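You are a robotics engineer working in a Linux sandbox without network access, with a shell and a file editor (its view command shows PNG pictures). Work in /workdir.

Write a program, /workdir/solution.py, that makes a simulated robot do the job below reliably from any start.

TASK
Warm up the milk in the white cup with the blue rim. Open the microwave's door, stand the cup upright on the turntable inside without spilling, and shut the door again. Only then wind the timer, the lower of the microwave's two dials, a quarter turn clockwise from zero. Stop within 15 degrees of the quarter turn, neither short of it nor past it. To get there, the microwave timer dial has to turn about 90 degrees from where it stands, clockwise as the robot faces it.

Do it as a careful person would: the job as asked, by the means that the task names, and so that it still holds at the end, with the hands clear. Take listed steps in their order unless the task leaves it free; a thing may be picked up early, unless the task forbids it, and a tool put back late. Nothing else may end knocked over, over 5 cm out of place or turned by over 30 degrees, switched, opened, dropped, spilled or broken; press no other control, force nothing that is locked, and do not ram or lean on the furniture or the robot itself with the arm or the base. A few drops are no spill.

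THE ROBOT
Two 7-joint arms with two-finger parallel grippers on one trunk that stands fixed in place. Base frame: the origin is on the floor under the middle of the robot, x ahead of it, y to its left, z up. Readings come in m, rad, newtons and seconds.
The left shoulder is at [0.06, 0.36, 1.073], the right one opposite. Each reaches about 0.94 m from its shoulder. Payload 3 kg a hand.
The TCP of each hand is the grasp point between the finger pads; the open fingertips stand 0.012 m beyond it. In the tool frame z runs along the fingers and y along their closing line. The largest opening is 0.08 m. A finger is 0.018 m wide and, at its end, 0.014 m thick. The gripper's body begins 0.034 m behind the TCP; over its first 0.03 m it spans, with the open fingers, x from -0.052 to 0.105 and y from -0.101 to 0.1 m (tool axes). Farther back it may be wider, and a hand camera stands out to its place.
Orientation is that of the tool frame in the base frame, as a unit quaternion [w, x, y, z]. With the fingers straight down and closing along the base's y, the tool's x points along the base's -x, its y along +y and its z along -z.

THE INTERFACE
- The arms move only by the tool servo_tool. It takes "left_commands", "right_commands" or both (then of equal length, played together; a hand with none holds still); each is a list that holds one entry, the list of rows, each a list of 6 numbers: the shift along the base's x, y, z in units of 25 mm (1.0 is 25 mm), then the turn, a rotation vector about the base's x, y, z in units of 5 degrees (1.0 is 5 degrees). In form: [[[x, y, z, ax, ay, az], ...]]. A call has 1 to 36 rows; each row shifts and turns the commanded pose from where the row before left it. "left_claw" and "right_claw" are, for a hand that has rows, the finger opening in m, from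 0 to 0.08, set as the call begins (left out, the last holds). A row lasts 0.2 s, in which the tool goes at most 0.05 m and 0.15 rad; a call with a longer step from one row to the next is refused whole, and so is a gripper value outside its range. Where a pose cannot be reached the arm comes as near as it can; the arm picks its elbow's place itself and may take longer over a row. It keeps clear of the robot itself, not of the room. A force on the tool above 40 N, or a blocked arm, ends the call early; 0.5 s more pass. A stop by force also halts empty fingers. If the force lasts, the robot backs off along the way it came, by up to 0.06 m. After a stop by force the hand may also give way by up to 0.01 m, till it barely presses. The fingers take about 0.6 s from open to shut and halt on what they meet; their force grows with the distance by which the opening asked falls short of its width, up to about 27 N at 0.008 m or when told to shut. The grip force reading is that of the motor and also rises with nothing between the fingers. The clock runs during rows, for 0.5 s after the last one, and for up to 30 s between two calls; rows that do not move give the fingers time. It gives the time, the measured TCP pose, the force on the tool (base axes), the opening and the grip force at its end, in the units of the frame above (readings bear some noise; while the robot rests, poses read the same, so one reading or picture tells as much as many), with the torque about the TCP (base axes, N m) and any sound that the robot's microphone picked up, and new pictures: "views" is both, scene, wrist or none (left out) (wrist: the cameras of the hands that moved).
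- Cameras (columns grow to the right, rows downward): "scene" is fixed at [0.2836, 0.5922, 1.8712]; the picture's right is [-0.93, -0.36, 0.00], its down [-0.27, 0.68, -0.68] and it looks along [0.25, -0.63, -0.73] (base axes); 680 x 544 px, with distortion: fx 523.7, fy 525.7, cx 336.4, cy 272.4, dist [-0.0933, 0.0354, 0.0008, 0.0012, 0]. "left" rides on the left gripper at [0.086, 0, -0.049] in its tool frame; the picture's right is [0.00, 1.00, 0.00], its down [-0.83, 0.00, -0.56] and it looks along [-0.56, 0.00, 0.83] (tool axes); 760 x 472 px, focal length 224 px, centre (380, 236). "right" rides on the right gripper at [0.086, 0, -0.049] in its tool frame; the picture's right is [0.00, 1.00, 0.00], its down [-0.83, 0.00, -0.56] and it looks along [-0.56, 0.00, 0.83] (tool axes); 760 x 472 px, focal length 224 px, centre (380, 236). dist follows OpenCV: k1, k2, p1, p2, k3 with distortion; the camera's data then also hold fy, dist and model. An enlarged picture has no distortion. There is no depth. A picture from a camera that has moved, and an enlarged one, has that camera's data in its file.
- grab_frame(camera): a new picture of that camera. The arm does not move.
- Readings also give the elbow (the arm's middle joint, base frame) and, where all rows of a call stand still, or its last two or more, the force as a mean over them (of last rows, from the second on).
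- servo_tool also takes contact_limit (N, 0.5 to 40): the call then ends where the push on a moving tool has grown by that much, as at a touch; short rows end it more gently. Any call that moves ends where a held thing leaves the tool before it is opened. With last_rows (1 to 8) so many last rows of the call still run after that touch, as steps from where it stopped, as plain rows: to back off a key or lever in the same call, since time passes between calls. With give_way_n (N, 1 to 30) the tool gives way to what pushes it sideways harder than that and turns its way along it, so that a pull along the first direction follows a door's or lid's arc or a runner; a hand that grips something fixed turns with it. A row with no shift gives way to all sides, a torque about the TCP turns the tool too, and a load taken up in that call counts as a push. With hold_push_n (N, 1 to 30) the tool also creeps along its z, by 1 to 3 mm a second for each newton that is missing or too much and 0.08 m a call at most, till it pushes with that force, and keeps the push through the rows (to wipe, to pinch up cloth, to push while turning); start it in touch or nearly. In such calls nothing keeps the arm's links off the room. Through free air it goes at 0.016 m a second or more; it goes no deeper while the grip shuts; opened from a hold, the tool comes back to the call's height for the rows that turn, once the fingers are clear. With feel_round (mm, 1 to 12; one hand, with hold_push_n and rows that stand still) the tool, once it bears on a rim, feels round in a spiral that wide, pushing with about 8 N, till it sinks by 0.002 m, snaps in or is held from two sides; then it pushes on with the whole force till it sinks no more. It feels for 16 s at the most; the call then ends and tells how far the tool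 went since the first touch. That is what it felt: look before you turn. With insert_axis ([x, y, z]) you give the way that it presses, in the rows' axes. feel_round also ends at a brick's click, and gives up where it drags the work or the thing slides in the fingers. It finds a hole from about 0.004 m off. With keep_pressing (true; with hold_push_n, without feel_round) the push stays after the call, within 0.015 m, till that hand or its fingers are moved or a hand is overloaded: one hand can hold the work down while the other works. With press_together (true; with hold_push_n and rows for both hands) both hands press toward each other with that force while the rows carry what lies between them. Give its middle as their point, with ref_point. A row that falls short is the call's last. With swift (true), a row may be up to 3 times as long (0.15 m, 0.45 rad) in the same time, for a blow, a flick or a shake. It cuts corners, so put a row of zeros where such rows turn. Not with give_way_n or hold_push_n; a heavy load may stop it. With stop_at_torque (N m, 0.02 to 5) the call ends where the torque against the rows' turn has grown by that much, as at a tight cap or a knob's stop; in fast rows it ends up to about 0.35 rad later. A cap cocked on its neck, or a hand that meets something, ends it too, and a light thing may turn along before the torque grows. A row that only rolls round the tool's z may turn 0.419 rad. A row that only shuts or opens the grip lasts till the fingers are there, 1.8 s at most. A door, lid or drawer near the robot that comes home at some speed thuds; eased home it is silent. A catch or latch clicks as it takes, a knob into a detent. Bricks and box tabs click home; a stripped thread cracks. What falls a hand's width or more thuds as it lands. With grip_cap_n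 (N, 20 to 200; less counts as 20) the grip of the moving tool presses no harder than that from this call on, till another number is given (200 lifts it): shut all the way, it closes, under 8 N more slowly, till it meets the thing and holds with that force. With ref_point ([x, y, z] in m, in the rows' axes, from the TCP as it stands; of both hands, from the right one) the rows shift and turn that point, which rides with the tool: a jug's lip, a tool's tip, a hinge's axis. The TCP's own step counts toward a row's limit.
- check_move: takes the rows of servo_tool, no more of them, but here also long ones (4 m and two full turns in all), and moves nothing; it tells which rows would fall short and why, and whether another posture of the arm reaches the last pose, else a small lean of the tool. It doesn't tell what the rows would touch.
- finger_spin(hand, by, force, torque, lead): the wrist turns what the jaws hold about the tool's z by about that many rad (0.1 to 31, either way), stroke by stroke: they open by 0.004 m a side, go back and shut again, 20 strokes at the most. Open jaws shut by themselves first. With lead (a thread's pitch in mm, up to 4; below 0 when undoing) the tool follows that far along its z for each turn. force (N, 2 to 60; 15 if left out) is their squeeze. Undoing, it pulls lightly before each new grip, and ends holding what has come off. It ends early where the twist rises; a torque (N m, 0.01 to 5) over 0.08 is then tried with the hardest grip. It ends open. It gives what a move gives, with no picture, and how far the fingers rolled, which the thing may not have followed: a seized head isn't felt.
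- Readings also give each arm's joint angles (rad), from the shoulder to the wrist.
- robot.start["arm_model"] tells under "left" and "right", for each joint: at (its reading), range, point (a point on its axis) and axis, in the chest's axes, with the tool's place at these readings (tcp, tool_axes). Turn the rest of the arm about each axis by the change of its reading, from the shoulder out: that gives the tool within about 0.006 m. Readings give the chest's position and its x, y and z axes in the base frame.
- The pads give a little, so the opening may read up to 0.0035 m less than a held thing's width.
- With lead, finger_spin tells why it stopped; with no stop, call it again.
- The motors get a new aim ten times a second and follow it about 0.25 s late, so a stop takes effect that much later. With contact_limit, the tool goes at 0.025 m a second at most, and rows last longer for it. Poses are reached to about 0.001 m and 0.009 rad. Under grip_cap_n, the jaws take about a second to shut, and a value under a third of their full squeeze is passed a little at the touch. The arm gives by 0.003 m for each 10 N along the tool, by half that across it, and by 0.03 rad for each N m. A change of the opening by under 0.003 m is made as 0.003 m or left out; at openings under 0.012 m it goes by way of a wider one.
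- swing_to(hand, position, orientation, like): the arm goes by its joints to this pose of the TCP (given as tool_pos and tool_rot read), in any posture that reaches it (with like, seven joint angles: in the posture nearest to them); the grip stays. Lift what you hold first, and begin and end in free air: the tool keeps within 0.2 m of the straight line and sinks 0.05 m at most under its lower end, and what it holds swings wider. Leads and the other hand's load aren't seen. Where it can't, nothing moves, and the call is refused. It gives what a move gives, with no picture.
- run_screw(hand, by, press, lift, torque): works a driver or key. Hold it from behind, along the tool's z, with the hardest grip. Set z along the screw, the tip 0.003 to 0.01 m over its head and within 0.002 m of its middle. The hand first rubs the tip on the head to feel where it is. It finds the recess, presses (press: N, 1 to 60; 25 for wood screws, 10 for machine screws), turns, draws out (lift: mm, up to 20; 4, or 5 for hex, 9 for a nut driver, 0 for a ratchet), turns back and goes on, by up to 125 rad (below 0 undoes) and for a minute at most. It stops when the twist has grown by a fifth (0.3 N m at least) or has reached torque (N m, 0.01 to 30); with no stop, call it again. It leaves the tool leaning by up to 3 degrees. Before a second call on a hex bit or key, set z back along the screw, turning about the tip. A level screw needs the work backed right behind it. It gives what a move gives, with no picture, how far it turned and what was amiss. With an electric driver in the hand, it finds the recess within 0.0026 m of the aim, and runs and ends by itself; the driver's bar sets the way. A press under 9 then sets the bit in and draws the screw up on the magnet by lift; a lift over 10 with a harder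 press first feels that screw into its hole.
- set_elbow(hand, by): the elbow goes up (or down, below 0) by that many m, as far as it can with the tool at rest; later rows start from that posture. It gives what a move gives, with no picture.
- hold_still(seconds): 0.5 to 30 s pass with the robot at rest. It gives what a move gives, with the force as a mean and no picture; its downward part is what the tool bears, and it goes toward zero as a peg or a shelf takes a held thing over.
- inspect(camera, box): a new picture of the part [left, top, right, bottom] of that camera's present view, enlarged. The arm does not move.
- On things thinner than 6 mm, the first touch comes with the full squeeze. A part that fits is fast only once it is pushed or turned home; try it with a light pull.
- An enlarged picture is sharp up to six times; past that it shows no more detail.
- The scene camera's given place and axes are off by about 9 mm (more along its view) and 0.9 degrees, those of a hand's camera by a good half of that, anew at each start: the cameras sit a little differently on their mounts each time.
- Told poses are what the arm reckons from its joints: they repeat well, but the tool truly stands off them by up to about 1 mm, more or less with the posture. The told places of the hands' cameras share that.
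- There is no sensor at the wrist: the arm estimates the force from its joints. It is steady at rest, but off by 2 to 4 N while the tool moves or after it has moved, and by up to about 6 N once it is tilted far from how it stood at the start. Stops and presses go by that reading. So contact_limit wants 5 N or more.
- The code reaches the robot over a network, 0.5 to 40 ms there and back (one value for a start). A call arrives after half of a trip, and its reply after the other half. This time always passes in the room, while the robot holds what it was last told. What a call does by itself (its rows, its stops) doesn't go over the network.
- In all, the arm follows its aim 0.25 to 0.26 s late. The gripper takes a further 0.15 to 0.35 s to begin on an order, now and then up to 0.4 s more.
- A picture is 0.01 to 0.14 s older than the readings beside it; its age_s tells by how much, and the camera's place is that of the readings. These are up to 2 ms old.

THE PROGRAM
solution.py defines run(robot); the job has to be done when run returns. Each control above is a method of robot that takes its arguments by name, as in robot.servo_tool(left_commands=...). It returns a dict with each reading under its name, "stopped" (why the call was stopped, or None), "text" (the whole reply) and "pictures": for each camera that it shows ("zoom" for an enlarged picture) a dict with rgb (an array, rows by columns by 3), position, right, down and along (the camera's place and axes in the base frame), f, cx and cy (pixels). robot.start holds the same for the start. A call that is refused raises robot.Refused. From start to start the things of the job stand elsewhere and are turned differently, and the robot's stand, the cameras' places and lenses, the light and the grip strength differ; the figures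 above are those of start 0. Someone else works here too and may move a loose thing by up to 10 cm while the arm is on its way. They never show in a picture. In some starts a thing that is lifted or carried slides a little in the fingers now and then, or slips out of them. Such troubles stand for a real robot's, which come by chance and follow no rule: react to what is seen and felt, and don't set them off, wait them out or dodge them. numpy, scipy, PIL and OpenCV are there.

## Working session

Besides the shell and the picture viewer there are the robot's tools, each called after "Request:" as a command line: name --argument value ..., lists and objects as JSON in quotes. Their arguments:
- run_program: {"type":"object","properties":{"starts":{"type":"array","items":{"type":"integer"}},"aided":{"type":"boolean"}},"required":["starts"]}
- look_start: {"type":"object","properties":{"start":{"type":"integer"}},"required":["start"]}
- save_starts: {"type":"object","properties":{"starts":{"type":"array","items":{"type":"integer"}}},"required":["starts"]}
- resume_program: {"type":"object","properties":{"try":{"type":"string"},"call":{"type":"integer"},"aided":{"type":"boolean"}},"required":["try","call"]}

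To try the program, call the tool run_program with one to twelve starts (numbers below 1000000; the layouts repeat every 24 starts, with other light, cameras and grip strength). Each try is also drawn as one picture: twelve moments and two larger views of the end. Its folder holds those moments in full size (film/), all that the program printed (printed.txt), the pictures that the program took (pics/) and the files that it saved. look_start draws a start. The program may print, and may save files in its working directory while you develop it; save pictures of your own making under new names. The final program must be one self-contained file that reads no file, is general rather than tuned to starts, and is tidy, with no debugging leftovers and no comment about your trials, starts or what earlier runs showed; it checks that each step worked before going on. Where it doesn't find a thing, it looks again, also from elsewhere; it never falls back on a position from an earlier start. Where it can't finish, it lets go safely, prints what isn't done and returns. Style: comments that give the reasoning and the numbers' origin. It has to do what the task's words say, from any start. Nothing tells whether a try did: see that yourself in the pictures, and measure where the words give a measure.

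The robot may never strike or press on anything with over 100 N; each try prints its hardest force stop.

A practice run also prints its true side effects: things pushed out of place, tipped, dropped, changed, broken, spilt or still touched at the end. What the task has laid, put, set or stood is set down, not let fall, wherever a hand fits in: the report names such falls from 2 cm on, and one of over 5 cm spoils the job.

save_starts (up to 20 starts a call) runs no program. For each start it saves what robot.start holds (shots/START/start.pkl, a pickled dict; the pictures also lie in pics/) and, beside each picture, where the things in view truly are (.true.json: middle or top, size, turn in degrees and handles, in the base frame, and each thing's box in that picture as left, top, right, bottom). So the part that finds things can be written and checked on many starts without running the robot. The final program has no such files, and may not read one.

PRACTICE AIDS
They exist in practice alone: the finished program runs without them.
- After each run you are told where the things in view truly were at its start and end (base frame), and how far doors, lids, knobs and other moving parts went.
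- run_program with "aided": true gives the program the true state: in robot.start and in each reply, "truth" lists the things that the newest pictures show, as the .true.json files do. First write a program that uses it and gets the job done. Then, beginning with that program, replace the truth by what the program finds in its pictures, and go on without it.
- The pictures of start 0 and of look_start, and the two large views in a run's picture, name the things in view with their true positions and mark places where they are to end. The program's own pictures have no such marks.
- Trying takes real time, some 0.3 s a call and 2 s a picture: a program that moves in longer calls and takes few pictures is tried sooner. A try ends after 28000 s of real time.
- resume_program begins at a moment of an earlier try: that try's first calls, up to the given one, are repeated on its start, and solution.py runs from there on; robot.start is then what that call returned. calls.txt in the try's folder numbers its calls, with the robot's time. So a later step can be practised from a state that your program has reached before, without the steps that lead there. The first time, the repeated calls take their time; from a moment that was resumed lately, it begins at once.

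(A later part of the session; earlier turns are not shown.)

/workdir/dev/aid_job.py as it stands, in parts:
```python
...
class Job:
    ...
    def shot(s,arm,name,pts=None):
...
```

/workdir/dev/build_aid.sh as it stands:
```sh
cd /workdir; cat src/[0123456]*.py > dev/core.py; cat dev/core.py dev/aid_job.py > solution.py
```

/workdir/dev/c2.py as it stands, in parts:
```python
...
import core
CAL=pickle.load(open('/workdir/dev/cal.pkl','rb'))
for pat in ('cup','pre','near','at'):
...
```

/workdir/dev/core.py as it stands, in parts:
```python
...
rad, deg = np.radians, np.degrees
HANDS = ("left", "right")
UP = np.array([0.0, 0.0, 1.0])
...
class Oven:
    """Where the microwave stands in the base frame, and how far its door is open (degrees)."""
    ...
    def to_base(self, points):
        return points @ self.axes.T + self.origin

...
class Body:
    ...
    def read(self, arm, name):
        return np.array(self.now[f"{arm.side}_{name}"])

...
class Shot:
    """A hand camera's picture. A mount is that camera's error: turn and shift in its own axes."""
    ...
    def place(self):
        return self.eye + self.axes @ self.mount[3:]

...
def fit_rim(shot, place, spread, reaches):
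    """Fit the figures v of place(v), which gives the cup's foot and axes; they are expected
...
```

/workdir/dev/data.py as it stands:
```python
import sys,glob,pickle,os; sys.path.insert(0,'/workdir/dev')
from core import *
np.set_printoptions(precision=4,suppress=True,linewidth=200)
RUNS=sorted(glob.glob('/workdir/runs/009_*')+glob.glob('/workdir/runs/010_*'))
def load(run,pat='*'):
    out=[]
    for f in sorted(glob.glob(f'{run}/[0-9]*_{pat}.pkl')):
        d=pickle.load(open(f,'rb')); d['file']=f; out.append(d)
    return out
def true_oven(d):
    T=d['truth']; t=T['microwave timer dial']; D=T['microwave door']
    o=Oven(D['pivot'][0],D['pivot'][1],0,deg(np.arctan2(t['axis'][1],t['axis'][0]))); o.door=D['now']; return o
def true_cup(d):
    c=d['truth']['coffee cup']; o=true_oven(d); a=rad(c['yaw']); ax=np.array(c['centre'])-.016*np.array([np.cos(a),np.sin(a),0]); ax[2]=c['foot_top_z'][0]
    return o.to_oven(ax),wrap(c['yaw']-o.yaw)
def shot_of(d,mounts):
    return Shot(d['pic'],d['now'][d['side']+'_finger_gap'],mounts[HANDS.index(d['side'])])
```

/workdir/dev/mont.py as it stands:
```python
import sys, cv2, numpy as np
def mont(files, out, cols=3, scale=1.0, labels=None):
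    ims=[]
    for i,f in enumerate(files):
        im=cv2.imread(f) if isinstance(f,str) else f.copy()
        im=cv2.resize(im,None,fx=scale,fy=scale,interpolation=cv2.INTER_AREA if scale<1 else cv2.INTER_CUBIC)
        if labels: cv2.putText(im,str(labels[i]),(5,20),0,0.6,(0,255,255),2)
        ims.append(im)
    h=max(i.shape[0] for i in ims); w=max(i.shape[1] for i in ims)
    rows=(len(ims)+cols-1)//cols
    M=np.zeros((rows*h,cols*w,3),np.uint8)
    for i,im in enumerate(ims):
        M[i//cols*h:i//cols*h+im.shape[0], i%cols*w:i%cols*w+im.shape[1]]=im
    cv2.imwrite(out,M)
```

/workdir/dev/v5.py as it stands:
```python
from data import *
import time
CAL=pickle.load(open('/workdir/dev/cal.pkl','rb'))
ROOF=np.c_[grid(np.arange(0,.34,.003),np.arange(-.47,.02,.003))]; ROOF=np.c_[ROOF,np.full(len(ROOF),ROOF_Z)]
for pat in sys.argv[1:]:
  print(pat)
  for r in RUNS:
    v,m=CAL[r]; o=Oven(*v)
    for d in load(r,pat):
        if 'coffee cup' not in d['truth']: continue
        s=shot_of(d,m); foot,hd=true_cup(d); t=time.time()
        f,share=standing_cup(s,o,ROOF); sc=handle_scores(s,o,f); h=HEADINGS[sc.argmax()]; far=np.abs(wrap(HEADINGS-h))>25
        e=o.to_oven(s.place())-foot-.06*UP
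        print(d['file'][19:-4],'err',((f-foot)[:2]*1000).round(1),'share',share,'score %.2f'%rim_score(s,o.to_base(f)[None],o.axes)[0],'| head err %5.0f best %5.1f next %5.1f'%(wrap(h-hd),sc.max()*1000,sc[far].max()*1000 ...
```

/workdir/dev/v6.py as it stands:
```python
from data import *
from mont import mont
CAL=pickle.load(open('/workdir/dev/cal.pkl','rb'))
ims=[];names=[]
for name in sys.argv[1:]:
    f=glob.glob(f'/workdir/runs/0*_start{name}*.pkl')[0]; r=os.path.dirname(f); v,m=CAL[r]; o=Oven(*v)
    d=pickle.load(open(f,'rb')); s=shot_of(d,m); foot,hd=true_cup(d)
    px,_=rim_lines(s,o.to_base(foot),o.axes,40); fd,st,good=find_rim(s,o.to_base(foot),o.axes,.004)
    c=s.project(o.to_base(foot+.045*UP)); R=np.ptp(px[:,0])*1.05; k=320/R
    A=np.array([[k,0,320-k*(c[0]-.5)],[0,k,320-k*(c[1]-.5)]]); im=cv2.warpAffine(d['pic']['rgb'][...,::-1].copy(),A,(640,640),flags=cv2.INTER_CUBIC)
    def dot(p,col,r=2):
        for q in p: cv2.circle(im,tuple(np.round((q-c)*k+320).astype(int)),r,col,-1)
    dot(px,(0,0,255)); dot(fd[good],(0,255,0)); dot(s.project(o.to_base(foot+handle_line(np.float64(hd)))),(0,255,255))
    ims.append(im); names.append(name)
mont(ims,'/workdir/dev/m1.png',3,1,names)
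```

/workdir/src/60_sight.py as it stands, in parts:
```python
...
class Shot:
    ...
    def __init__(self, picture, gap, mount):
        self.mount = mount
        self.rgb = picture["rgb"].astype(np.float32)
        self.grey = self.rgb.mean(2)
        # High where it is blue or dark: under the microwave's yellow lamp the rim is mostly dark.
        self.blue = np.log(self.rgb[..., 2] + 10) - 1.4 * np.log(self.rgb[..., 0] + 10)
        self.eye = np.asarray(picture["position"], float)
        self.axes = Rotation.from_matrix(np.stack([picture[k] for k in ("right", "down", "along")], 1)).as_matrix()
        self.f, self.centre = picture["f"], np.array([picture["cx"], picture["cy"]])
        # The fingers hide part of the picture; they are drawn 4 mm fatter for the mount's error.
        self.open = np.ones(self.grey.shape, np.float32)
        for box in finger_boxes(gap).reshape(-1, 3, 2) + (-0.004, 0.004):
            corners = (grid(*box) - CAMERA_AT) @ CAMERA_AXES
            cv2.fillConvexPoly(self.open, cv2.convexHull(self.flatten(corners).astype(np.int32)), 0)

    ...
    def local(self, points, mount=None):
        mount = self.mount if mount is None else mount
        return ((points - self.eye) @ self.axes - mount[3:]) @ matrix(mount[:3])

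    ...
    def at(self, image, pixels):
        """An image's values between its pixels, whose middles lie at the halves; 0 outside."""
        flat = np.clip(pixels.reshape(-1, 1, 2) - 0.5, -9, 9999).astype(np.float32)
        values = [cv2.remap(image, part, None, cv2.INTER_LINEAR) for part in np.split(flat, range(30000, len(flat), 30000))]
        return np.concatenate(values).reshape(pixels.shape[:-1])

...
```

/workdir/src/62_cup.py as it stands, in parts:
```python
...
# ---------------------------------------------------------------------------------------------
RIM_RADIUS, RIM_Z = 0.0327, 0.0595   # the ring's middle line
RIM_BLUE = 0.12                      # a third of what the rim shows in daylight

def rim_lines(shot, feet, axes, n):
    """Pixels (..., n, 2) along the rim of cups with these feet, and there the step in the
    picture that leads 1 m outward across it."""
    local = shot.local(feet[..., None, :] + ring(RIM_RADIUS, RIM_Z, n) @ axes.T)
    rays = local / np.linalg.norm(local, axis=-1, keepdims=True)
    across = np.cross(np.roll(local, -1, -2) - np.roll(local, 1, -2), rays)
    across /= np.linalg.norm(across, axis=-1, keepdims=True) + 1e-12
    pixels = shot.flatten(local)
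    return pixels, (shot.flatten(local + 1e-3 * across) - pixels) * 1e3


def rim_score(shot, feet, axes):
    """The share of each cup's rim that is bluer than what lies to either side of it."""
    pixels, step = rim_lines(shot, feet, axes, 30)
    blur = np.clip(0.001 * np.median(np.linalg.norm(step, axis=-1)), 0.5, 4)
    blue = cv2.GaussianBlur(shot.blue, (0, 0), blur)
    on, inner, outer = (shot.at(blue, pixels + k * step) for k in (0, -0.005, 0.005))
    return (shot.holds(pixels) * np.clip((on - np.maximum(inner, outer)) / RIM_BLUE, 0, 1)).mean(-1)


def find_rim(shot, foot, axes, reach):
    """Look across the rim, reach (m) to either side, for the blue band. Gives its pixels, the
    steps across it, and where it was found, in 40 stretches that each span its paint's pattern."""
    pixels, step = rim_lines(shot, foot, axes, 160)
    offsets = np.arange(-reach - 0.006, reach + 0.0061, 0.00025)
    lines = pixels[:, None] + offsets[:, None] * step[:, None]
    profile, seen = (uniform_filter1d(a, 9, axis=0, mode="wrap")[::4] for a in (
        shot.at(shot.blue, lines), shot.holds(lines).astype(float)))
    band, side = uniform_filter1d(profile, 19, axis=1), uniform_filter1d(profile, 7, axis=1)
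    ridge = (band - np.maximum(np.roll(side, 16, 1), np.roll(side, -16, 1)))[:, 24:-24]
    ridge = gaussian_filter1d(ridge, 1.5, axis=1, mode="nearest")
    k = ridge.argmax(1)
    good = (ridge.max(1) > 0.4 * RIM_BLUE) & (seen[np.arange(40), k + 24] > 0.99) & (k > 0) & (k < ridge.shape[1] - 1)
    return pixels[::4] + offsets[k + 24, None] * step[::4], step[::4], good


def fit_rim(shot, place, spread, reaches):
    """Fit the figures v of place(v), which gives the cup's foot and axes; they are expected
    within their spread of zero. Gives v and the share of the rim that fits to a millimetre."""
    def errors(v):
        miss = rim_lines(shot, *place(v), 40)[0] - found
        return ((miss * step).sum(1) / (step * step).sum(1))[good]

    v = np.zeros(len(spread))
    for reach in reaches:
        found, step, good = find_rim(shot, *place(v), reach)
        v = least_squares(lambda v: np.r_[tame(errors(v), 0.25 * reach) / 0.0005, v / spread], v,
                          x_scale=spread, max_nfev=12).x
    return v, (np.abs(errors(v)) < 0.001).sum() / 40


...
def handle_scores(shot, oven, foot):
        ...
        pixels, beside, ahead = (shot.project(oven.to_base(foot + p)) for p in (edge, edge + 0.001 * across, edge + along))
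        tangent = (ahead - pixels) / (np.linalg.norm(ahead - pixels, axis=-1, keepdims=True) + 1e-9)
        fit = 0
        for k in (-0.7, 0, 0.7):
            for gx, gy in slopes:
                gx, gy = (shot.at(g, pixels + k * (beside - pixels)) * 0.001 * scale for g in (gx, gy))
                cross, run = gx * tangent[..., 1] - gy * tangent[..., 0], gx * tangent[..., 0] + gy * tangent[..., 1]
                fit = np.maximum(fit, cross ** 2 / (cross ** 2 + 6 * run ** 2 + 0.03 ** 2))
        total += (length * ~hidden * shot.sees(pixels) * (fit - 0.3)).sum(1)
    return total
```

```bash
cd /workdir; sed -i 's/0.0327, 0.0595/0.0325, 0.0598/; s/(fit - 0.3)/(fit - 0.55)/' src/62_cup.py; sh dev/build_aid.sh; python3 dev/v5.py cup pre near wide | cut -c1-150
```

```text
cup
tart1/04_cup err [-3.  -0.2] share 0.475 score 0.65 | head err     1 best  31.5 next   5.1 rel -151 elev  12 dist 0.33 0.2s
tart1/07_cup err [ -2.  -18.1] share 0.2 score 0.20 | head err   -17 best   5.4 next   0.0 rel -162 elev   5 dist 0.36 0.1s
tart11/04_cup err [0.2 1.7] share 0.475 score 0.67 | head err    -1 best  16.3 next   0.2 rel   77 elev  14 dist 0.27 0.1s
tart11/07_cup err [-1.5 -0.8] share 0.375 score 0.58 | head err     1 best  12.4 next   4.3 rel   66 elev   7 dist 0.31 0.1s
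tart16/04_cup err [ 0.1 -0.6] share 0.625 score 0.54 | head err     2 best  24.5 next   3.6 rel   61 elev  12 dist 0.36 0.1s
tart16/07_cup err [-10.7  -6.6] share 0.35 score 0.47 | head err     2 best   7.6 next   0.0 rel   52 elev   5 dist 0.40 0.1s
tart2/04_cup err [-2.6  2.1] share 0.325 score 0.52 | head err    -5 best  28.6 next   1.6 rel   83 elev   6 dist 0.33 0.1s
tart2/07_cup err [-21.7  19.4] share 0.25 score 0.35 | head err   -41 best  10.2 next   0.4 rel  104 elev   5 dist 0.38 0.1s
tart3/04_cup err [-0.1 -3.4] share 0.4 score 0.58 | head err    10 best  18.3 next   1.7 rel -102 elev   5 dist 0.35 0.1s
tart3/07_cup err [-2.6 -2.6] share 0.65 score 0.62 | head err     2 best  31.1 next   4.1 rel -114 elev  13 dist 0.33 0.1s
tart28/11_cup err [-0.3  0. ] share 0.975 score 0.97 | head err    -1 best  34.3 next  -1.8 rel  125 elev  43 dist 0.18 0.1s
tart28/12_cup err [-0.3  0.4] share 0.925 score 0.99 | head err    -1 best  33.8 next  -1.8 rel  125 elev  43 dist 0.18 0.1s
tart29/11_cup err [-0.1 -1.7] share 1.0 score 1.00 | head err    -2 best  29.4 next  -1.7 rel  -61 elev  40 dist 0.24 0.1s
tart30/11_cup err [ 0.1 -0.9] share 0.925 score 0.87 | head err    -1 best   2.9 next  -1.5 rel   28 elev  42 dist 0.18 0.1s
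tart31/11_cup err [ 0.5 -1.8] share 1.0 score 1.00 | head err     1 best   1.3 next  -1.5 rel  -13 elev  43 dist 0.19 0.1s
tart33/11_cup err [ 0.  -0.2] share 0.825 score 0.81 | head err     1 best   3.1 next  -0.0 rel   34 elev  41 dist 0.18 0.1s
tart34/11_cup err [-2.2 -0.9] share 0.775 score 0.87 | head err     1 best  24.4 next  -0.6 rel  161 elev  41 dist 0.18 0.1s
tart34/19_cup err [0.5 1.4] share 1.0 score 1.00 | head err     0 best  33.5 next  -1.6 rel  122 elev  42 dist 0.19 0.1s
tart40/11_cup err [-0.2  0.6] share 1.0 score 0.96 | head err     0 best  25.2 next  -0.2 rel   63 elev  40 dist 0.18 0.1s
tart40/19_cup err [0.1 1. ] share 1.0 score 0.99 | head err     0 best   2.9 next  -0.2 rel   28 elev  40 dist 0.18 0.1s
tart41/11_cup err [-0.9  1.1] share 0.85 score 0.88 | head err     0 best  36.4 next  -0.1 rel   97 elev  34 dist 0.19 0.1s
tart41/19_cup err [-0.8  1.3] share 1.0 score 0.99 | head err    -1 best   6.7 next  -2.9 rel   43 elev  43 dist 0.19 0.1s
tart43/11_cup err [ 1.2 -1.3] share 0.85 score 0.82 | head err   -13 best   0.5 next  -1.6 rel   -5 elev  42 dist 0.18 0.1s
tart44/11_cup err [-2.4 -2.9] share 0.975 score 1.00 | head err     0 best  35.1 next  -1.5 rel -117 elev  41 dist 0.19 0.1s
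tart44/19_cup err [-1.2 -1.1] share 1.0 score 1.00 | head err     0 best  38.8 next  -1.7 rel  -86 elev  41 dist 0.19 0.1s
tart47/11_cup err [-1.3 -2.1] share 0.925 score 1.00 | head err    -1 best  39.9 next  -1.2 rel  -87 elev  42 dist 0.17 0.1s
tart47/19_cup err [ 0.5 -0.8] share 1.0 score 1.00 | head err    -1 best   2.4 next  -2.5 rel  -17 elev  43 dist 0.17 0.1s
pre
tart1/11_pre err [-2.7  0.1] share 0.975 score 0.86 | head err    -1 best  31.1 next -21.8 rel -143 elev  73 dist 0.14 0.1s
tart1/16_pre err [-0.7  2.3] share 0.9 score 0.98 | head err     1 best  14.4 next -22.4 rel -144 elev  74 dist 0.14 0.1s
tart1/17_pre err [-2.   2.3] share 0.925 score 0.93 | head err    -1 best  17.1 next -22.7 rel  168 elev  74 dist 0.14 0.1s
tart1/22_pre err [0.3 3.1] share 0.875 score 0.99 | head err     1 best  28.6 next -22.6 rel  167 elev  74 dist 0.14 0.1s
tart1/23_pre err [ 4.  -6.7] share 0.5 score 0.62 | head err  -173 best   2.6 next   1.5 rel  129 elev  12 dist 0.16 0.1s
tart1/28_pre err [-3.8 -0.3] share 0.7 score 0.71 | head err     0 best  30.5 next   4.1 rel  130 elev  11 dist 0.16 0.1s
tart1/29_pre err [-0.6  2.5] share 0.85 score 0.72 | head err     0 best   0.5 next  -0.5 rel   57 elev  43 dist 0.14 0.1s
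tart11/11_pre err [-2.1  1. ] share 1.0 score 0.94 | head err   -31 best   0.0 next  -0.2 rel   14 elev  39 dist 0.13 0.1s
tart16/11_pre err [0.3 0.6] share 1.0 score 1.00 | head err     0 best   1.0 next  -0.1 rel   39 elev  43 dist 0.13 0.1s
tart16/16_pre err [1.6 1.2] share 1.0 score 1.00 | head err     0 best   3.8 next   0.1 rel   40 elev  43 dist 0.13 0.1s
tart2/11_pre err [-0.4 -0.1] share 0.725 score 0.64 | head err     1 best  11.6 next  -0.1 rel   59 elev  39 dist 0.15 0.1s
tart3/11_pre err [-0.9 -1.2] share 0.675 score 0.74 | head err     0 best  15.9 next  -0.2 rel  -62 elev  41 dist 0.14 0.1s
tart28/13_pre err [-2.2  1. ] share 0.925 score 0.90 | head err    -1 best   5.4 next  -1.5 rel   57 elev  45 dist 0.12 0.1s
tart29/12_pre err [ 0.4 -2.3] share 0.725 score 0.74 | head err     0 best   5.4 next  -0.1 rel  -54 elev  39 dist 0.14 0.1s
tart30/12_pre err [ 0.5 -0.4] share 0.4 score 0.49 | head err    -1 best   0.1 next  -3.0 rel   -2 elev  41 dist 0.13 0.1s
tart31/12_pre err [-0.  -1.3] share 1.0 score 0.94 | head err    -1 best   0.8 next  -0.3 rel   18 elev  39 dist 0.15 0.1s
tart33/12_pre err [-0.3  0.7] share 0.675 score 0.58 | head err     1 best   7.7 next  -0.0 rel   57 elev  43 dist 0.13 0.1s
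tart34/12_pre err [-2.7  0.7] share 0.95 score 0.94 | head err     1 best  20.7 next  -4.9 rel  145 elev  46 dist 0.15 0.1s
tart34/18_pre err [1.8 0.8] share 0.95 score 0.98 | head err     0 best  17.8 next  -2.7 rel  143 elev  47 dist 0.15 0.1s
tart34/20_pre err [-0.7  0.9] share 0.95 score 0.95 | head err     0 best   4.0 next   0.5 rel   55 elev  40 dist 0.15 0.1s
tart40/12_pre err [0.4 0.3] share 0.925 score 0.79 | head err     0 best   0.8 next  -0.1 rel   37 elev  41 dist 0.12 0.1s
tart40/18_pre err [0.4 1.3] share 1.0 score 0.91 | head err     0 best   2.5 next  -0.1 rel   38 elev  41 dist 0.12 0.1s
tart40/20_pre err [1.3 0.9] share 0.95 score 0.85 | head err     2 best   0.7 next  -0.0 rel   27 elev  38 dist 0.13 0.1s
tart41/12_pre err [0.7 0.6] share 0.5 score 0.58 | head err     2 best  33.9 next   3.7 rel  139 elev  10 dist 0.17 0.1s
tart41/18_pre err [0.5 0.2] share 0.425 score 0.46 | head err    -1 best  28.5 next   3.3 rel  140 elev  10 dist 0.17 0.1s
tart41/20_pre err [-0.7  2.1] share 0.975 score 0.88 | head err    -1 best   2.8 next  -0.1 rel   58 elev  41 dist 0.14 0.1s
tart43/12_pre err [ 0.5 -0.5] share 0.775 score 0.70 | head err    -3 best   0.2 next  -2.6 rel   -4 elev  38 dist 0.14 0.1s
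tart44/12_pre err [ 1.7 -0.6] share 0.4 score 0.54 | head err     0 best  37.7 next   5.3 rel -140 elev  11 dist 0.16 0.1s
tart44/18_pre err [1.8 1. ] share 0.525 score 0.44 | head err     0 best  35.6 next   1.4 rel -139 elev  10 dist 0.16 0.1s
tart44/20_pre err [-1.2 -1.4] share 0.95 score 0.92 | head err     0 best   9.3 next  -0.1 rel  -56 elev  40 dist 0.14 0.1s
tart47/12_pre err [ 0.9 -2.1] share 0.75 score 0.68 | head err    -3 best  31.6 next  -0.2 rel  -88 elev  41 dist 0.17 0.1s
tart47/18_pre err [3.2 0.2] share 0.775 score 0.72 | head err     1 best   5.8 next  -0.3 rel  -88 elev  41 dist 0.17 0.1s
tart47/20_pre err [ 1.2 -0.6] share 0.8 score 0.69 | head err    -1 best   0.1 next  -3.6 rel   -2 elev  40 dist 0.15 0.1s
near
tart1/12_near err [-3.1  0.1] share 0.975 score 0.98 | head err    -1 best  23.6 next -21.4 rel -135 elev  82 dist 0.12 0.1s
tart1/18_near err [-2.   2.9] share 1.0 score 0.98 | head err     1 best  26.4 next -22.2 rel  177 elev  82 dist 0.12 0.1s
tart1/24_near err [-4.2 -2.1] share 0.3 score 0.50 | head err    -7 best  27.9 next   0.0 rel  129 elev   5 dist 0.13 0.1s
tart1/30_near err [-1.2  1.4] share 1.0 score 0.72 | head err     0 best  -0.1 next  -6.9 rel   56 elev  52 dist 0.11 0.1s
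tart11/12_near err [-1.6  0.6] share 1.0 score 0.97 | head err     1 best  -1.2 next  -3.9 rel   13 elev  48 dist 0.11 0.1s
tart16/12_near err [-0.   0.8] share 1.0 score 1.00 | head err     0 best   5.8 next  -5.9 rel   39 elev  53 dist 0.11 0.1s
tart2/12_near err [-1.   1.3] share 0.625 score 0.63 | head err    -1 best   8.7 next  -4.8 rel   59 elev  47 dist 0.13 0.1s
tart3/12_near err [-0.7 -1.5] share 0.95 score 0.85 | head err     0 best  12.5 next  -6.8 rel  -63 elev  50 dist 0.12 0.1s
tart28/14_near err [-2.6  0.8] share 0.925 score 0.87 | head err    -1 best   9.6 next  -8.3 rel   55 elev  56 dist 0.10 0.1s
tart29/13_near err [ 0.8 -2.3] share 0.775 score 0.74 | head err     0 best   0.2 next  -4.5 rel  -53 elev  48 dist 0.12 0.1s
tart30/13_near err [ 0.2 -1.3] share 0.7 score 0.69 | head err     1 best   1.6 next  -7.6 rel   -1 elev  51 dist 0.11 0.1s
tart31/13_near err [ 0.2 -1.1] share 1.0 score 0.98 | head err     1 best   1.6 next  -2.3 rel   17 elev  47 dist 0.13 0.1s
tart33/13_near err [-0.2 -0.1] share 0.825 score 0.66 | head err  -169 best  12.3 next  11.9 rel   56 elev  54 dist 0.10 0.1s
tart34/13_near err [-3.1  0.3] share 1.0 score 0.99 | head err     1 best  23.9 next  -9.3 rel  143 elev  56 dist 0.13 0.1s
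tart34/21_near err [-1.4  0.9] share 1.0 score 0.97 | head err   -46 best  -2.5 next  -3.9 rel   54 elev  49 dist 0.12 0.1s
tart40/13_near err [ 0.3 -0.2] share 0.95 score 0.88 | head err     0 best   4.6 next  -5.3 rel   36 elev  52 dist 0.10 0.1s
tart40/21_near err [0.9 1.3] share 0.95 score 0.90 | head err     0 best   2.9 next  -2.7 rel   26 elev  48 dist 0.11 0.1s
tart41/13_near err [ 9.5 -8.1] share 0.375 score 0.50 | head err    -8 best   5.6 next   2.0 rel  139 elev   4 dist 0.14 0.1s
tart41/21_near err [-1.1  1.2] share 1.0 score 0.90 | head err    -1 best   3.9 next  -6.9 rel   57 elev  50 dist 0.12 0.1s
tart43/13_near err [ 0.9 -1.1] share 0.875 score 0.80 | head err     1 best   0.8 next  -2.4 rel   -5 elev  46 dist 0.12 0.1s
tart44/13_near err [1.4 0.6] share 0.375 score 0.52 | head err     4 best  37.5 next   4.0 rel -139 elev   5 dist 0.14 0.1s
tart44/21_near err [-1.5 -1.3] share 0.9 score 0.96 | head err     0 best   0.9 next  -6.0 rel  -56 elev  49 dist 0.11 0.1s
tart47/13_near err [ 0.3 -1.3] share 0.875 score 0.75 | head err    -3 best  23.7 next  -4.7 rel  -88 elev  48 dist 0.14 0.1s
tart47/21_near err [ 1.6 -0.8] share 0.95 score 0.74 | head err    -1 best   2.9 next  -6.9 rel   -2 elev  48 dist 0.13 0.1s
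wide
tart28/04_wide err [-1.  -0.8] share 0.375 score 0.45 | head err    -7 best   7.9 next   0.0 rel  122 elev   8 dist 0.26 0.1s
tart28/07_wide err [-11.1   6. ] share 0.375 score 0.46 | head err   179 best   0.0 next   0.0 rel  145 elev   5 dist 0.33 0.1s
tart29/04_wide err [-28.8   7.7] share 0.225 score 0.27 | head err    26 best   0.0 next   0.0 rel  -60 elev   3 dist 0.33 0.1s
tart29/07_wide err [-9.8 -3. ] share 0.325 score 0.26 | head err    98 best   4.0 next   0.0 rel  -60 elev   5 dist 0.34 0.1s
tart30/04_wide err [-2.9 -1.6] share 0.275 score 0.39 | head err    37 best   3.1 next   0.0 rel   -1 elev   5 dist 0.37 0.1s
tart30/07_wide err [ 2.3 -1.8] share 0.35 score 0.40 | head err    51 best   5.6 next   1.2 rel  -12 elev  12 dist 0.34 0.1s
tart31/04_wide err [187.  106.9] share 0.4 score 0.48 | head err   -29 best   0.0 next   0.0 rel    1 elev   5 dist 0.41 0.1s
tart31/07_wide err [-10.3   3.6] share 0.325 score 0.30 | head err   -41 best   3.1 next   0.0 rel    1 elev   5 dist 0.41 0.1s
tart33/04_wide err [-3.  2.] share 0.3 score 0.46 | head err    -9 best  20.2 next   0.7 rel  108 elev  10 dist 0.44 0.1s
tart33/07_wide err [135.4 453.5] share 0.125 score 0.29 | head err   -87 best   0.0 next   0.0 rel  106 elev   3 dist 0.45 0.1s
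tart34/04_wide err [-11.2   7.1] share 0.3 score 0.18 | head err  -171 best   0.0 next   0.0 rel  138 elev   4 dist 0.37 0.1s
tart34/07_wide err [0.5 1.7] share 0.45 score 0.50 | head err   165 best   5.4 next   1.0 rel  157 elev  11 dist 0.39 0.1s
tart39/04_wide err [157.1  50.2] share 0.075 score 0.25 | head err  -130 best   0.0 next   0.0 rel  102 elev   4 dist 0.41 0.1s
tart39/07_wide err [147.8  11.2] share 0.0 score 0.23 | head err  -128 best   0.0 next   0.0 rel   93 elev   4 dist 0.42 0.1s
tart40/04_wide err [-56.9 -20.1] share 0.3 score 0.42 | head err   -96 best   0.0 next   0.0 rel   60 elev  10 dist 0.36 0.1s
tart40/07_wide err [-11.1   1.8] share 0.25 score 0.29 | head err    -8 best   7.0 next   1.3 rel   52 elev   4 dist 0.39 0.1s
tart41/04_wide err [-5.3  4.4] share 0.425 score 0.44 | head err  -168 best   2.7 next   0.0 rel  132 elev   5 dist 0.38 0.1s
tart41/07_wide err [-10.3   7.9] share 0.4 score 0.40 | head err  -168 best   0.0 next   0.0 rel  133 elev   5 dist 0.38 0.1s
tart43/04_wide err [ 3.1 -3.4] share 0.375 score 0.46 | head err     9 best   1.5 next   0.0 rel   29 elev  11 dist 0.38 0.1s
tart43/07_wide err [-4.7  4.5] share 0.4 score 0.50 | head err   -65 best   3.8 next   0.0 rel   28 elev  11 dist 0.39 0.1s
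tart44/04_wide err [-12.3  -1.6] share 0.375 score 0.43 | head err    22 best  20.6 next   4.2 rel  -97 elev   4 dist 0.40 0.1s
tart44/07_wide err [-11.7   2.8] share 0.425 score 0.44 | head err   132 best   0.9 next   0.0 rel  -97 elev   4 dist 0.41 0.1s
tart47/04_wide err [0.2 0.1] share 0.475 score 0.56 | head err    -1 best  14.9 next   1.5 rel  -74 elev  10 dist 0.39 0.1s
tart47/07_wide err [ 52.7 -15.6] share 0.05 score 0.21 | head err    37 best   0.8 next   0.0 rel  -75 elev   5 dist 0.43 0.1s
```

```bash
cd /workdir; python3 dev/v6.py 30/12 33/12 2/11 41/12 41/13 44/14 30/15 30/19 30/20
```

```text
(no output)
```

View /workdir/dev/m1.png

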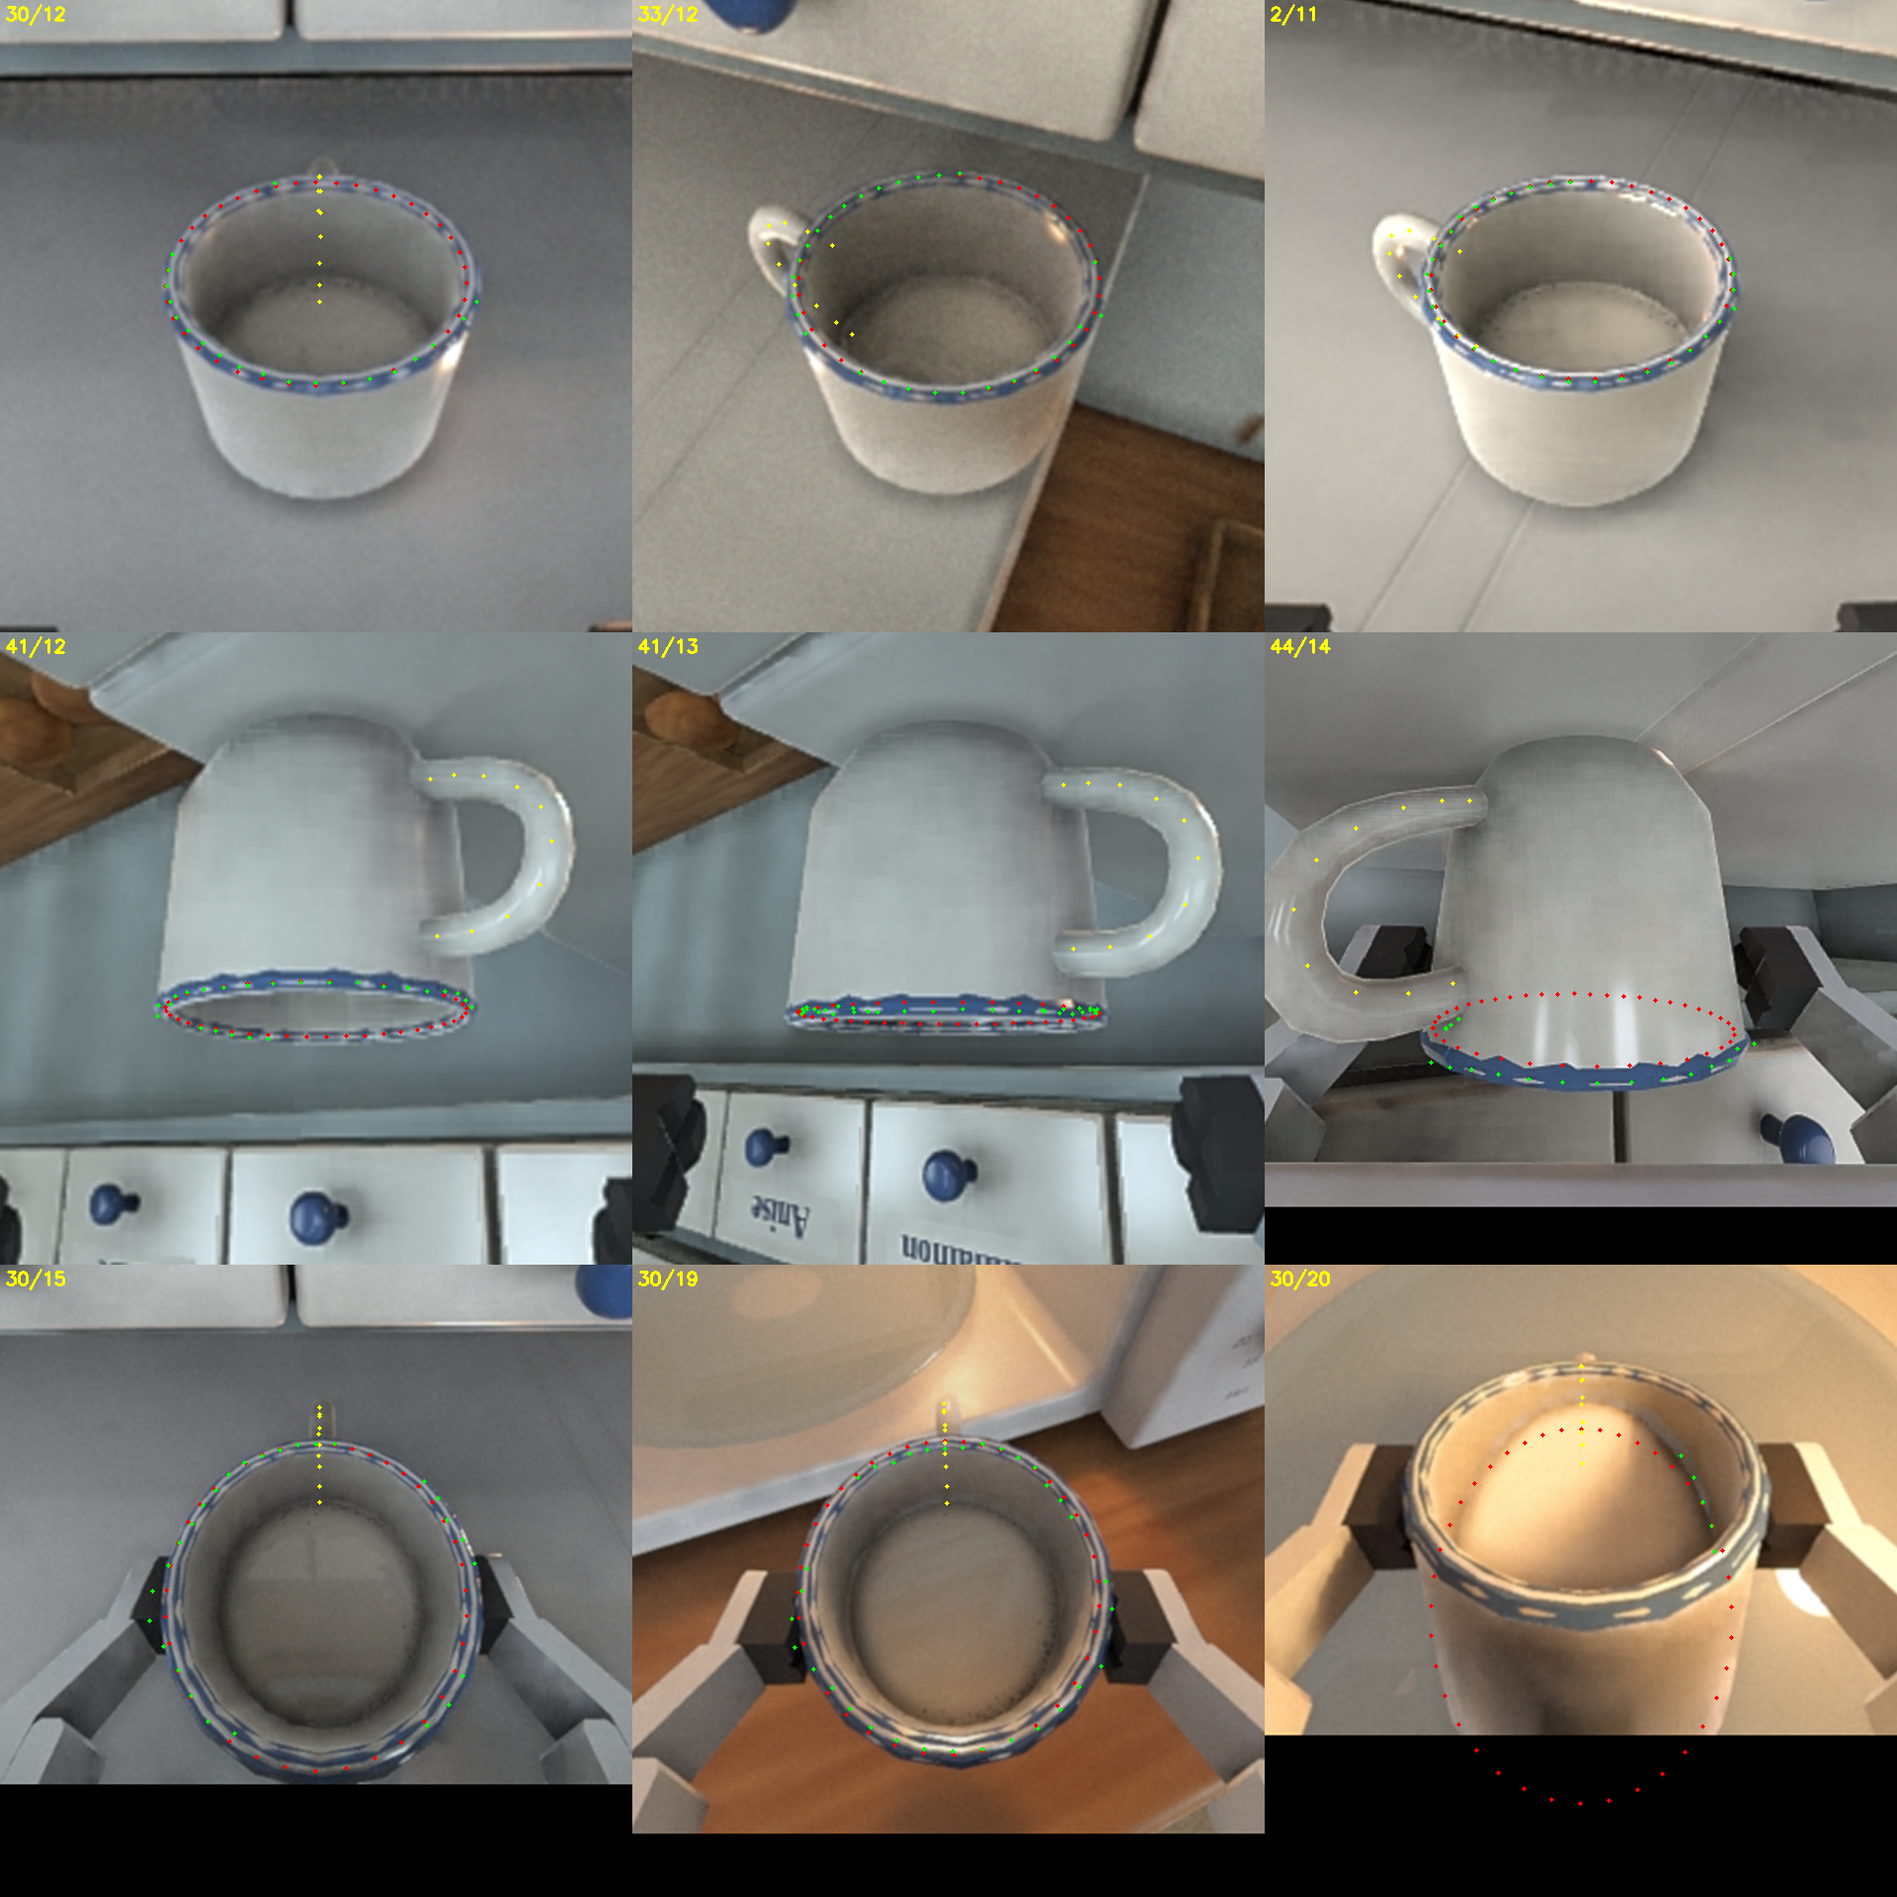

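```bash
cd /workdir; cat > dev/v7.py <<'E'
from data import *
import core
CAL=pickle.load(open('/workdir/dev/cal.pkl','rb'))
items={}
for pat in ('cup','pre','near','held','carried','placed'):
  for r in RUNS:
    v,m=CAL[r]; o=Oven(*v)
    for d in load(r,pat):
        if 'coffee cup' not in d['truth'] or d['truth']['coffee cup']['tilt']>4: continue
        s=shot_of(d,m); foot,hd=true_cup(d); fb=true_oven(d).to_base(foot)
        e=s.place()-fb-.06*UP; el=deg(np.arcsin(e[2]/np.linalg.norm(e)))
        if el<20: continue
        items.setdefault(pat+('_in' if foot[2]<1 and foot[0]>0 else ''),[]).append((d['pic'],d['now'][d['side']+'_finger_gap'],m[HANDS.index(d['side'])],fb,o,np.linalg.norm(e)))
def feat(s,dist,kind):
    L=np.log(s.rgb+10)
    if kind[0]=='exp': return L[...,2]-kind[1]*L[...,0]
    b=cv2.GaussianBlur(L[...,2]-kind[1]*L[...,0],(0,0),.7); k=int(kind[2]*s.f/dist)//2*2+1
    return cv2.morphologyEx(b,cv2.MORPH_TOPHAT,cv2.getStructuringElement(cv2.MORPH_ELLIPSE,(k,k)))
for kind in (('exp',1.4),('exp',1.15),('exp',1.0),('top',1.0,.008),('top',1.2,.008),('top',1.4,.008),('top',1.2,.005)):
  out=''
  for pat,I in items.items():
    V=[]
    for pic,gap,m,fb,o,dist in I:
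        s=Shot(pic,gap,m); s.blue=feat(s,dist,kind)
        x,sh=fit_rim(s,lambda v:(fb+v,o.axes),np.array([.003,.003,.003]),(.005,.002)); V.append(sh)
    out+=' %s %.2f/%.2f'%(pat,np.mean(V),np.min(V))
  print(kind,out)
E
time python3 dev/v7.py
```

```text
('exp', 1.4)  cup 0.95/0.82 pre 0.88/0.50 near 0.93/0.62 held 0.73/0.53 carried 0.78/0.53 carried_in 0.56/0.15 placed_in 0.58/0.38
('exp', 1.15)  cup 0.98/0.90 pre 0.94/0.72 near 0.96/0.85 held 0.86/0.60 carried 0.87/0.60 carried_in 0.56/0.25 placed_in 0.62/0.33
('exp', 1.0)  cup 0.98/0.90 pre 0.95/0.75 near 0.96/0.70 held 0.94/0.55 carried 0.93/0.53 carried_in 0.51/0.23 placed_in 0.59/0.33
('top', 1.0, 0.008)  cup 1.00/1.00 pre 0.96/0.78 near 0.96/0.70 held 0.95/0.62 carried 0.95/0.60 carried_in 0.82/0.42 placed_in 0.60/0.35
('top', 1.2, 0.008)  cup 1.00/0.95 pre 0.96/0.82 near 0.98/0.90 held 0.93/0.68 carried 0.92/0.60 carried_in 0.78/0.50 placed_in 0.66/0.40
('top', 1.4, 0.008)  cup 1.00/0.95 pre 0.94/0.80 near 0.97/0.88 held 0.88/0.62 carried 0.88/0.57 carried_in 0.76/0.57 placed_in 0.71/0.45
('top', 1.2, 0.005)  cup 1.00/1.00 pre 0.88/0.50 near 0.93/0.60 held 0.95/0.68 carried 0.96/0.65 carried_in 0.82/0.47 placed_in 0.54/0.28
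real	0m31.177s
user	0m29.609s
sys	0m1.733s
```

```bash
cd /workdir; python3 - <<'E'
s=open('src/60_sight.py').read()
s=s.replace('''        # High where it is blue or dark: under the microwave's yellow lamp the rim is mostly dark.
        self.blue = np.log(self.rgb[..., 2] + 10) - 1.4 * np.log(self.rgb[..., 0] + 10)
''','')
open('src/60_sight.py','w').write(s)
s=open('src/62_cup.py').read()
s=s.replace('''def rim_lines(''','''def blue_lines(shot, near):
    """How much bluer each pixel is than its surroundings, for lines up to 8 mm wide at the
    distance of this point. Darkness counts a little too: the microwave's lamp is yellow."""
    size = int(np.clip(0.004 * shot.f / max(shot.local(near)[2], 0.05), 2, 25))
    blue = cv2.GaussianBlur(np.log(shot.rgb[..., 2] + 10) - 1.2 * np.log(shot.rgb[..., 0] + 10), (0, 0), 0.7)
    return cv2.morphologyEx(blue, cv2.MORPH_TOPHAT, cv2.getStructuringElement(cv2.MORPH_ELLIPSE, (2 * size + 1,) * 2))


def rim_lines(''')
s=s.replace("blue = cv2.GaussianBlur(shot.blue, (0, 0), blur)","blue = cv2.GaussianBlur(blue_lines(shot, feet.mean(0) + RIM_Z * UP), (0, 0), blur)")
s=s.replace("def find_rim(shot, foot, axes, reach):","def find_rim(shot, blue, foot, axes, reach):").replace("shot.at(shot.blue, lines)","shot.at(blue, lines)")
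s=s.replace("""    v = np.zeros(len(spread))
""","""    v = np.zeros(len(spread))
    blue = blue_lines(shot, place(v)[0] + RIM_Z * UP)
""").replace("find_rim(shot, *place(v), reach)","find_rim(shot, blue, *place(v), reach)")
open('src/62_cup.py','w').write(s)
s=open('dev/v6.py').read()
s=s.replace("fd,st,good=find_rim(s,o.to_base(foot),o.axes,.004)","B=blue_lines(s,o.to_base(foot+.06*UP)); fd,st,good=find_rim(s,B,o.to_base(foot),o.axes,.004)")
s=s.replace("    ims.append(im); names.append(name)","    ims.append(im); names.append(name)\n    if os.environ.get('B'): ims.append(cv2.cvtColor(np.clip(cv2.warpAffine(B,A,(640,640))*500,0,255).astype(np.uint8),cv2.COLOR_GRAY2BGR)); names.append('')").replace("m1.png',3,1","m1.png',4,.75")
open('dev/v6.py','w').write(s)
E
sh dev/build_aid.sh; cat > dev/v7.py <<'E'
from data import *
CAL=pickle.load(open('/workdir/dev/cal.pkl','rb'))
for pat in sys.argv[1:]:
  for r in RUNS:
    v,m=CAL[r]; o=Oven(*v)
    for d in load(r,pat):
        if 'coffee cup' not in d['truth'] or d['truth']['coffee cup']['tilt']>4: continue
        s=shot_of(d,m); foot,hd=true_cup(d); fb=true_oven(d).to_base(foot)
        e=s.place()-fb-.06*UP; el=deg(np.arcsin(e[2]/np.linalg.norm(e)))
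        if el<20 or not (foot[2]<1 and foot[0]>0): continue
        x,sh=fit_rim(s,lambda v:(fb+v,o.axes),np.array([.003,.003,.003]),(.005,.002)); print(d['file'][19:-4],(x*1000).round(1),sh,'el %.0f d %.2f'%(el,np.linalg.norm(e)))
E
python3 dev/v7.py carried placed
```

```text
tart1/35_carried [-1.4  1.1  1.2] 0.65 el 76 d 0.09
tart11/17_carried [ 1.1 -1.   0.5] 0.9 el 74 d 0.08
tart2/17_carried [ 1.5  1.  -0.9] 0.825 el 69 d 0.09
tart3/17_carried [ 1.6 -1.3 -1.5] 0.6 el 73 d 0.09
tart28/21_carried [1.4 3.4 1. ] 0.85 el 84 d 0.08
tart29/20_carried [ 0.1 -1.8  0.7] 0.525 el 69 d 0.09
tart33/20_carried [1.  0.5 1.3] 0.8 el 79 d 0.08
tart34/28_carried [0.3 3.1 1. ] 0.9 el 71 d 0.09
tart40/28_carried [-0.3  1.2 -0.8] 0.85 el 72 d 0.08
tart41/28_carried [-0.   1.   0.5] 0.8 el 73 d 0.09
tart43/20_carried [ 0.  -0.2  0.5] 0.725 el 67 d 0.09
tart44/28_carried [-0.9 -1.3 -0.6] 1.0 el 71 d 0.09
tart47/28_carried [ 1.  -0.5  1.5] 0.5 el 68 d 0.10
tart1/36_placed [-2.7 -1.2  1.8] 0.85 el 53 d 0.12
tart1/37_placed [-2.6 -1.2  1. ] 0.55 el 25 d 0.22
tart11/18_placed [-0.6 -0.6  0.7] 0.725 el 49 d 0.11
tart2/18_placed [ 0.9  0.8 -0.9] 0.6 el 49 d 0.13
tart2/19_placed [ 1.5  1.4 -1.8] 0.85 el 23 d 0.25
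tart3/18_placed [ 0.9 -1.4 -1.3] 0.6 el 51 d 0.12
tart28/22_placed [0.8 4.1 0.7] 0.725 el 56 d 0.11
tart28/23_placed [ 1.3  3.4 -0.9] 0.6 el 21 d 0.24
tart29/21_placed [-0.9 -2.1  0.9] 0.55 el 48 d 0.12
tart29/22_placed [-0.3 -0.7 -0.6] 0.5 el 21 d 0.26
tart30/21_placed [ 1.7 -0.7  0.4] 0.725 el 68 d 0.10
tart30/22_placed [-0.7 -0.3  1.4] 0.45 el 21 d 0.24
tart33/21_placed [-2.2  1.2 -0.4] 0.9 el 53 d 0.11
tart33/22_placed [-2.4  2.  -0.8] 0.775 el 22 d 0.23
tart34/29_placed [-0.2  3.4  1.3] 0.925 el 50 d 0.12
tart34/30_placed [-0.9  4.   1.7] 0.65 el 21 d 0.27
tart40/29_placed [ 0.1  0.5 -0.1] 0.85 el 48 d 0.11
tart40/30_placed [-1.  -1.1  1. ] 0.575 el 24 d 0.21
tart41/29_placed [-1.6  1.   0.7] 0.775 el 51 d 0.13
tart41/30_placed [ 0.4  2.  -0.4] 0.725 el 24 d 0.24
tart43/21_placed [-0.3 -0.7 -0.5] 0.55 el 47 d 0.12
tart44/29_placed [-1.7 -0.4  0.8] 0.95 el 49 d 0.12
tart44/30_placed [-0.5  0.8 -1.1] 0.825 el 21 d 0.25
tart47/29_placed [ 0.6 -0.4 -1. ] 0.55 el 49 d 0.13
```

```bash
cd /workdir; B=1 python3 dev/v6.py 29/20 47/28 29/21 43/21 47/29 30/22
```

```text
(no output)
```

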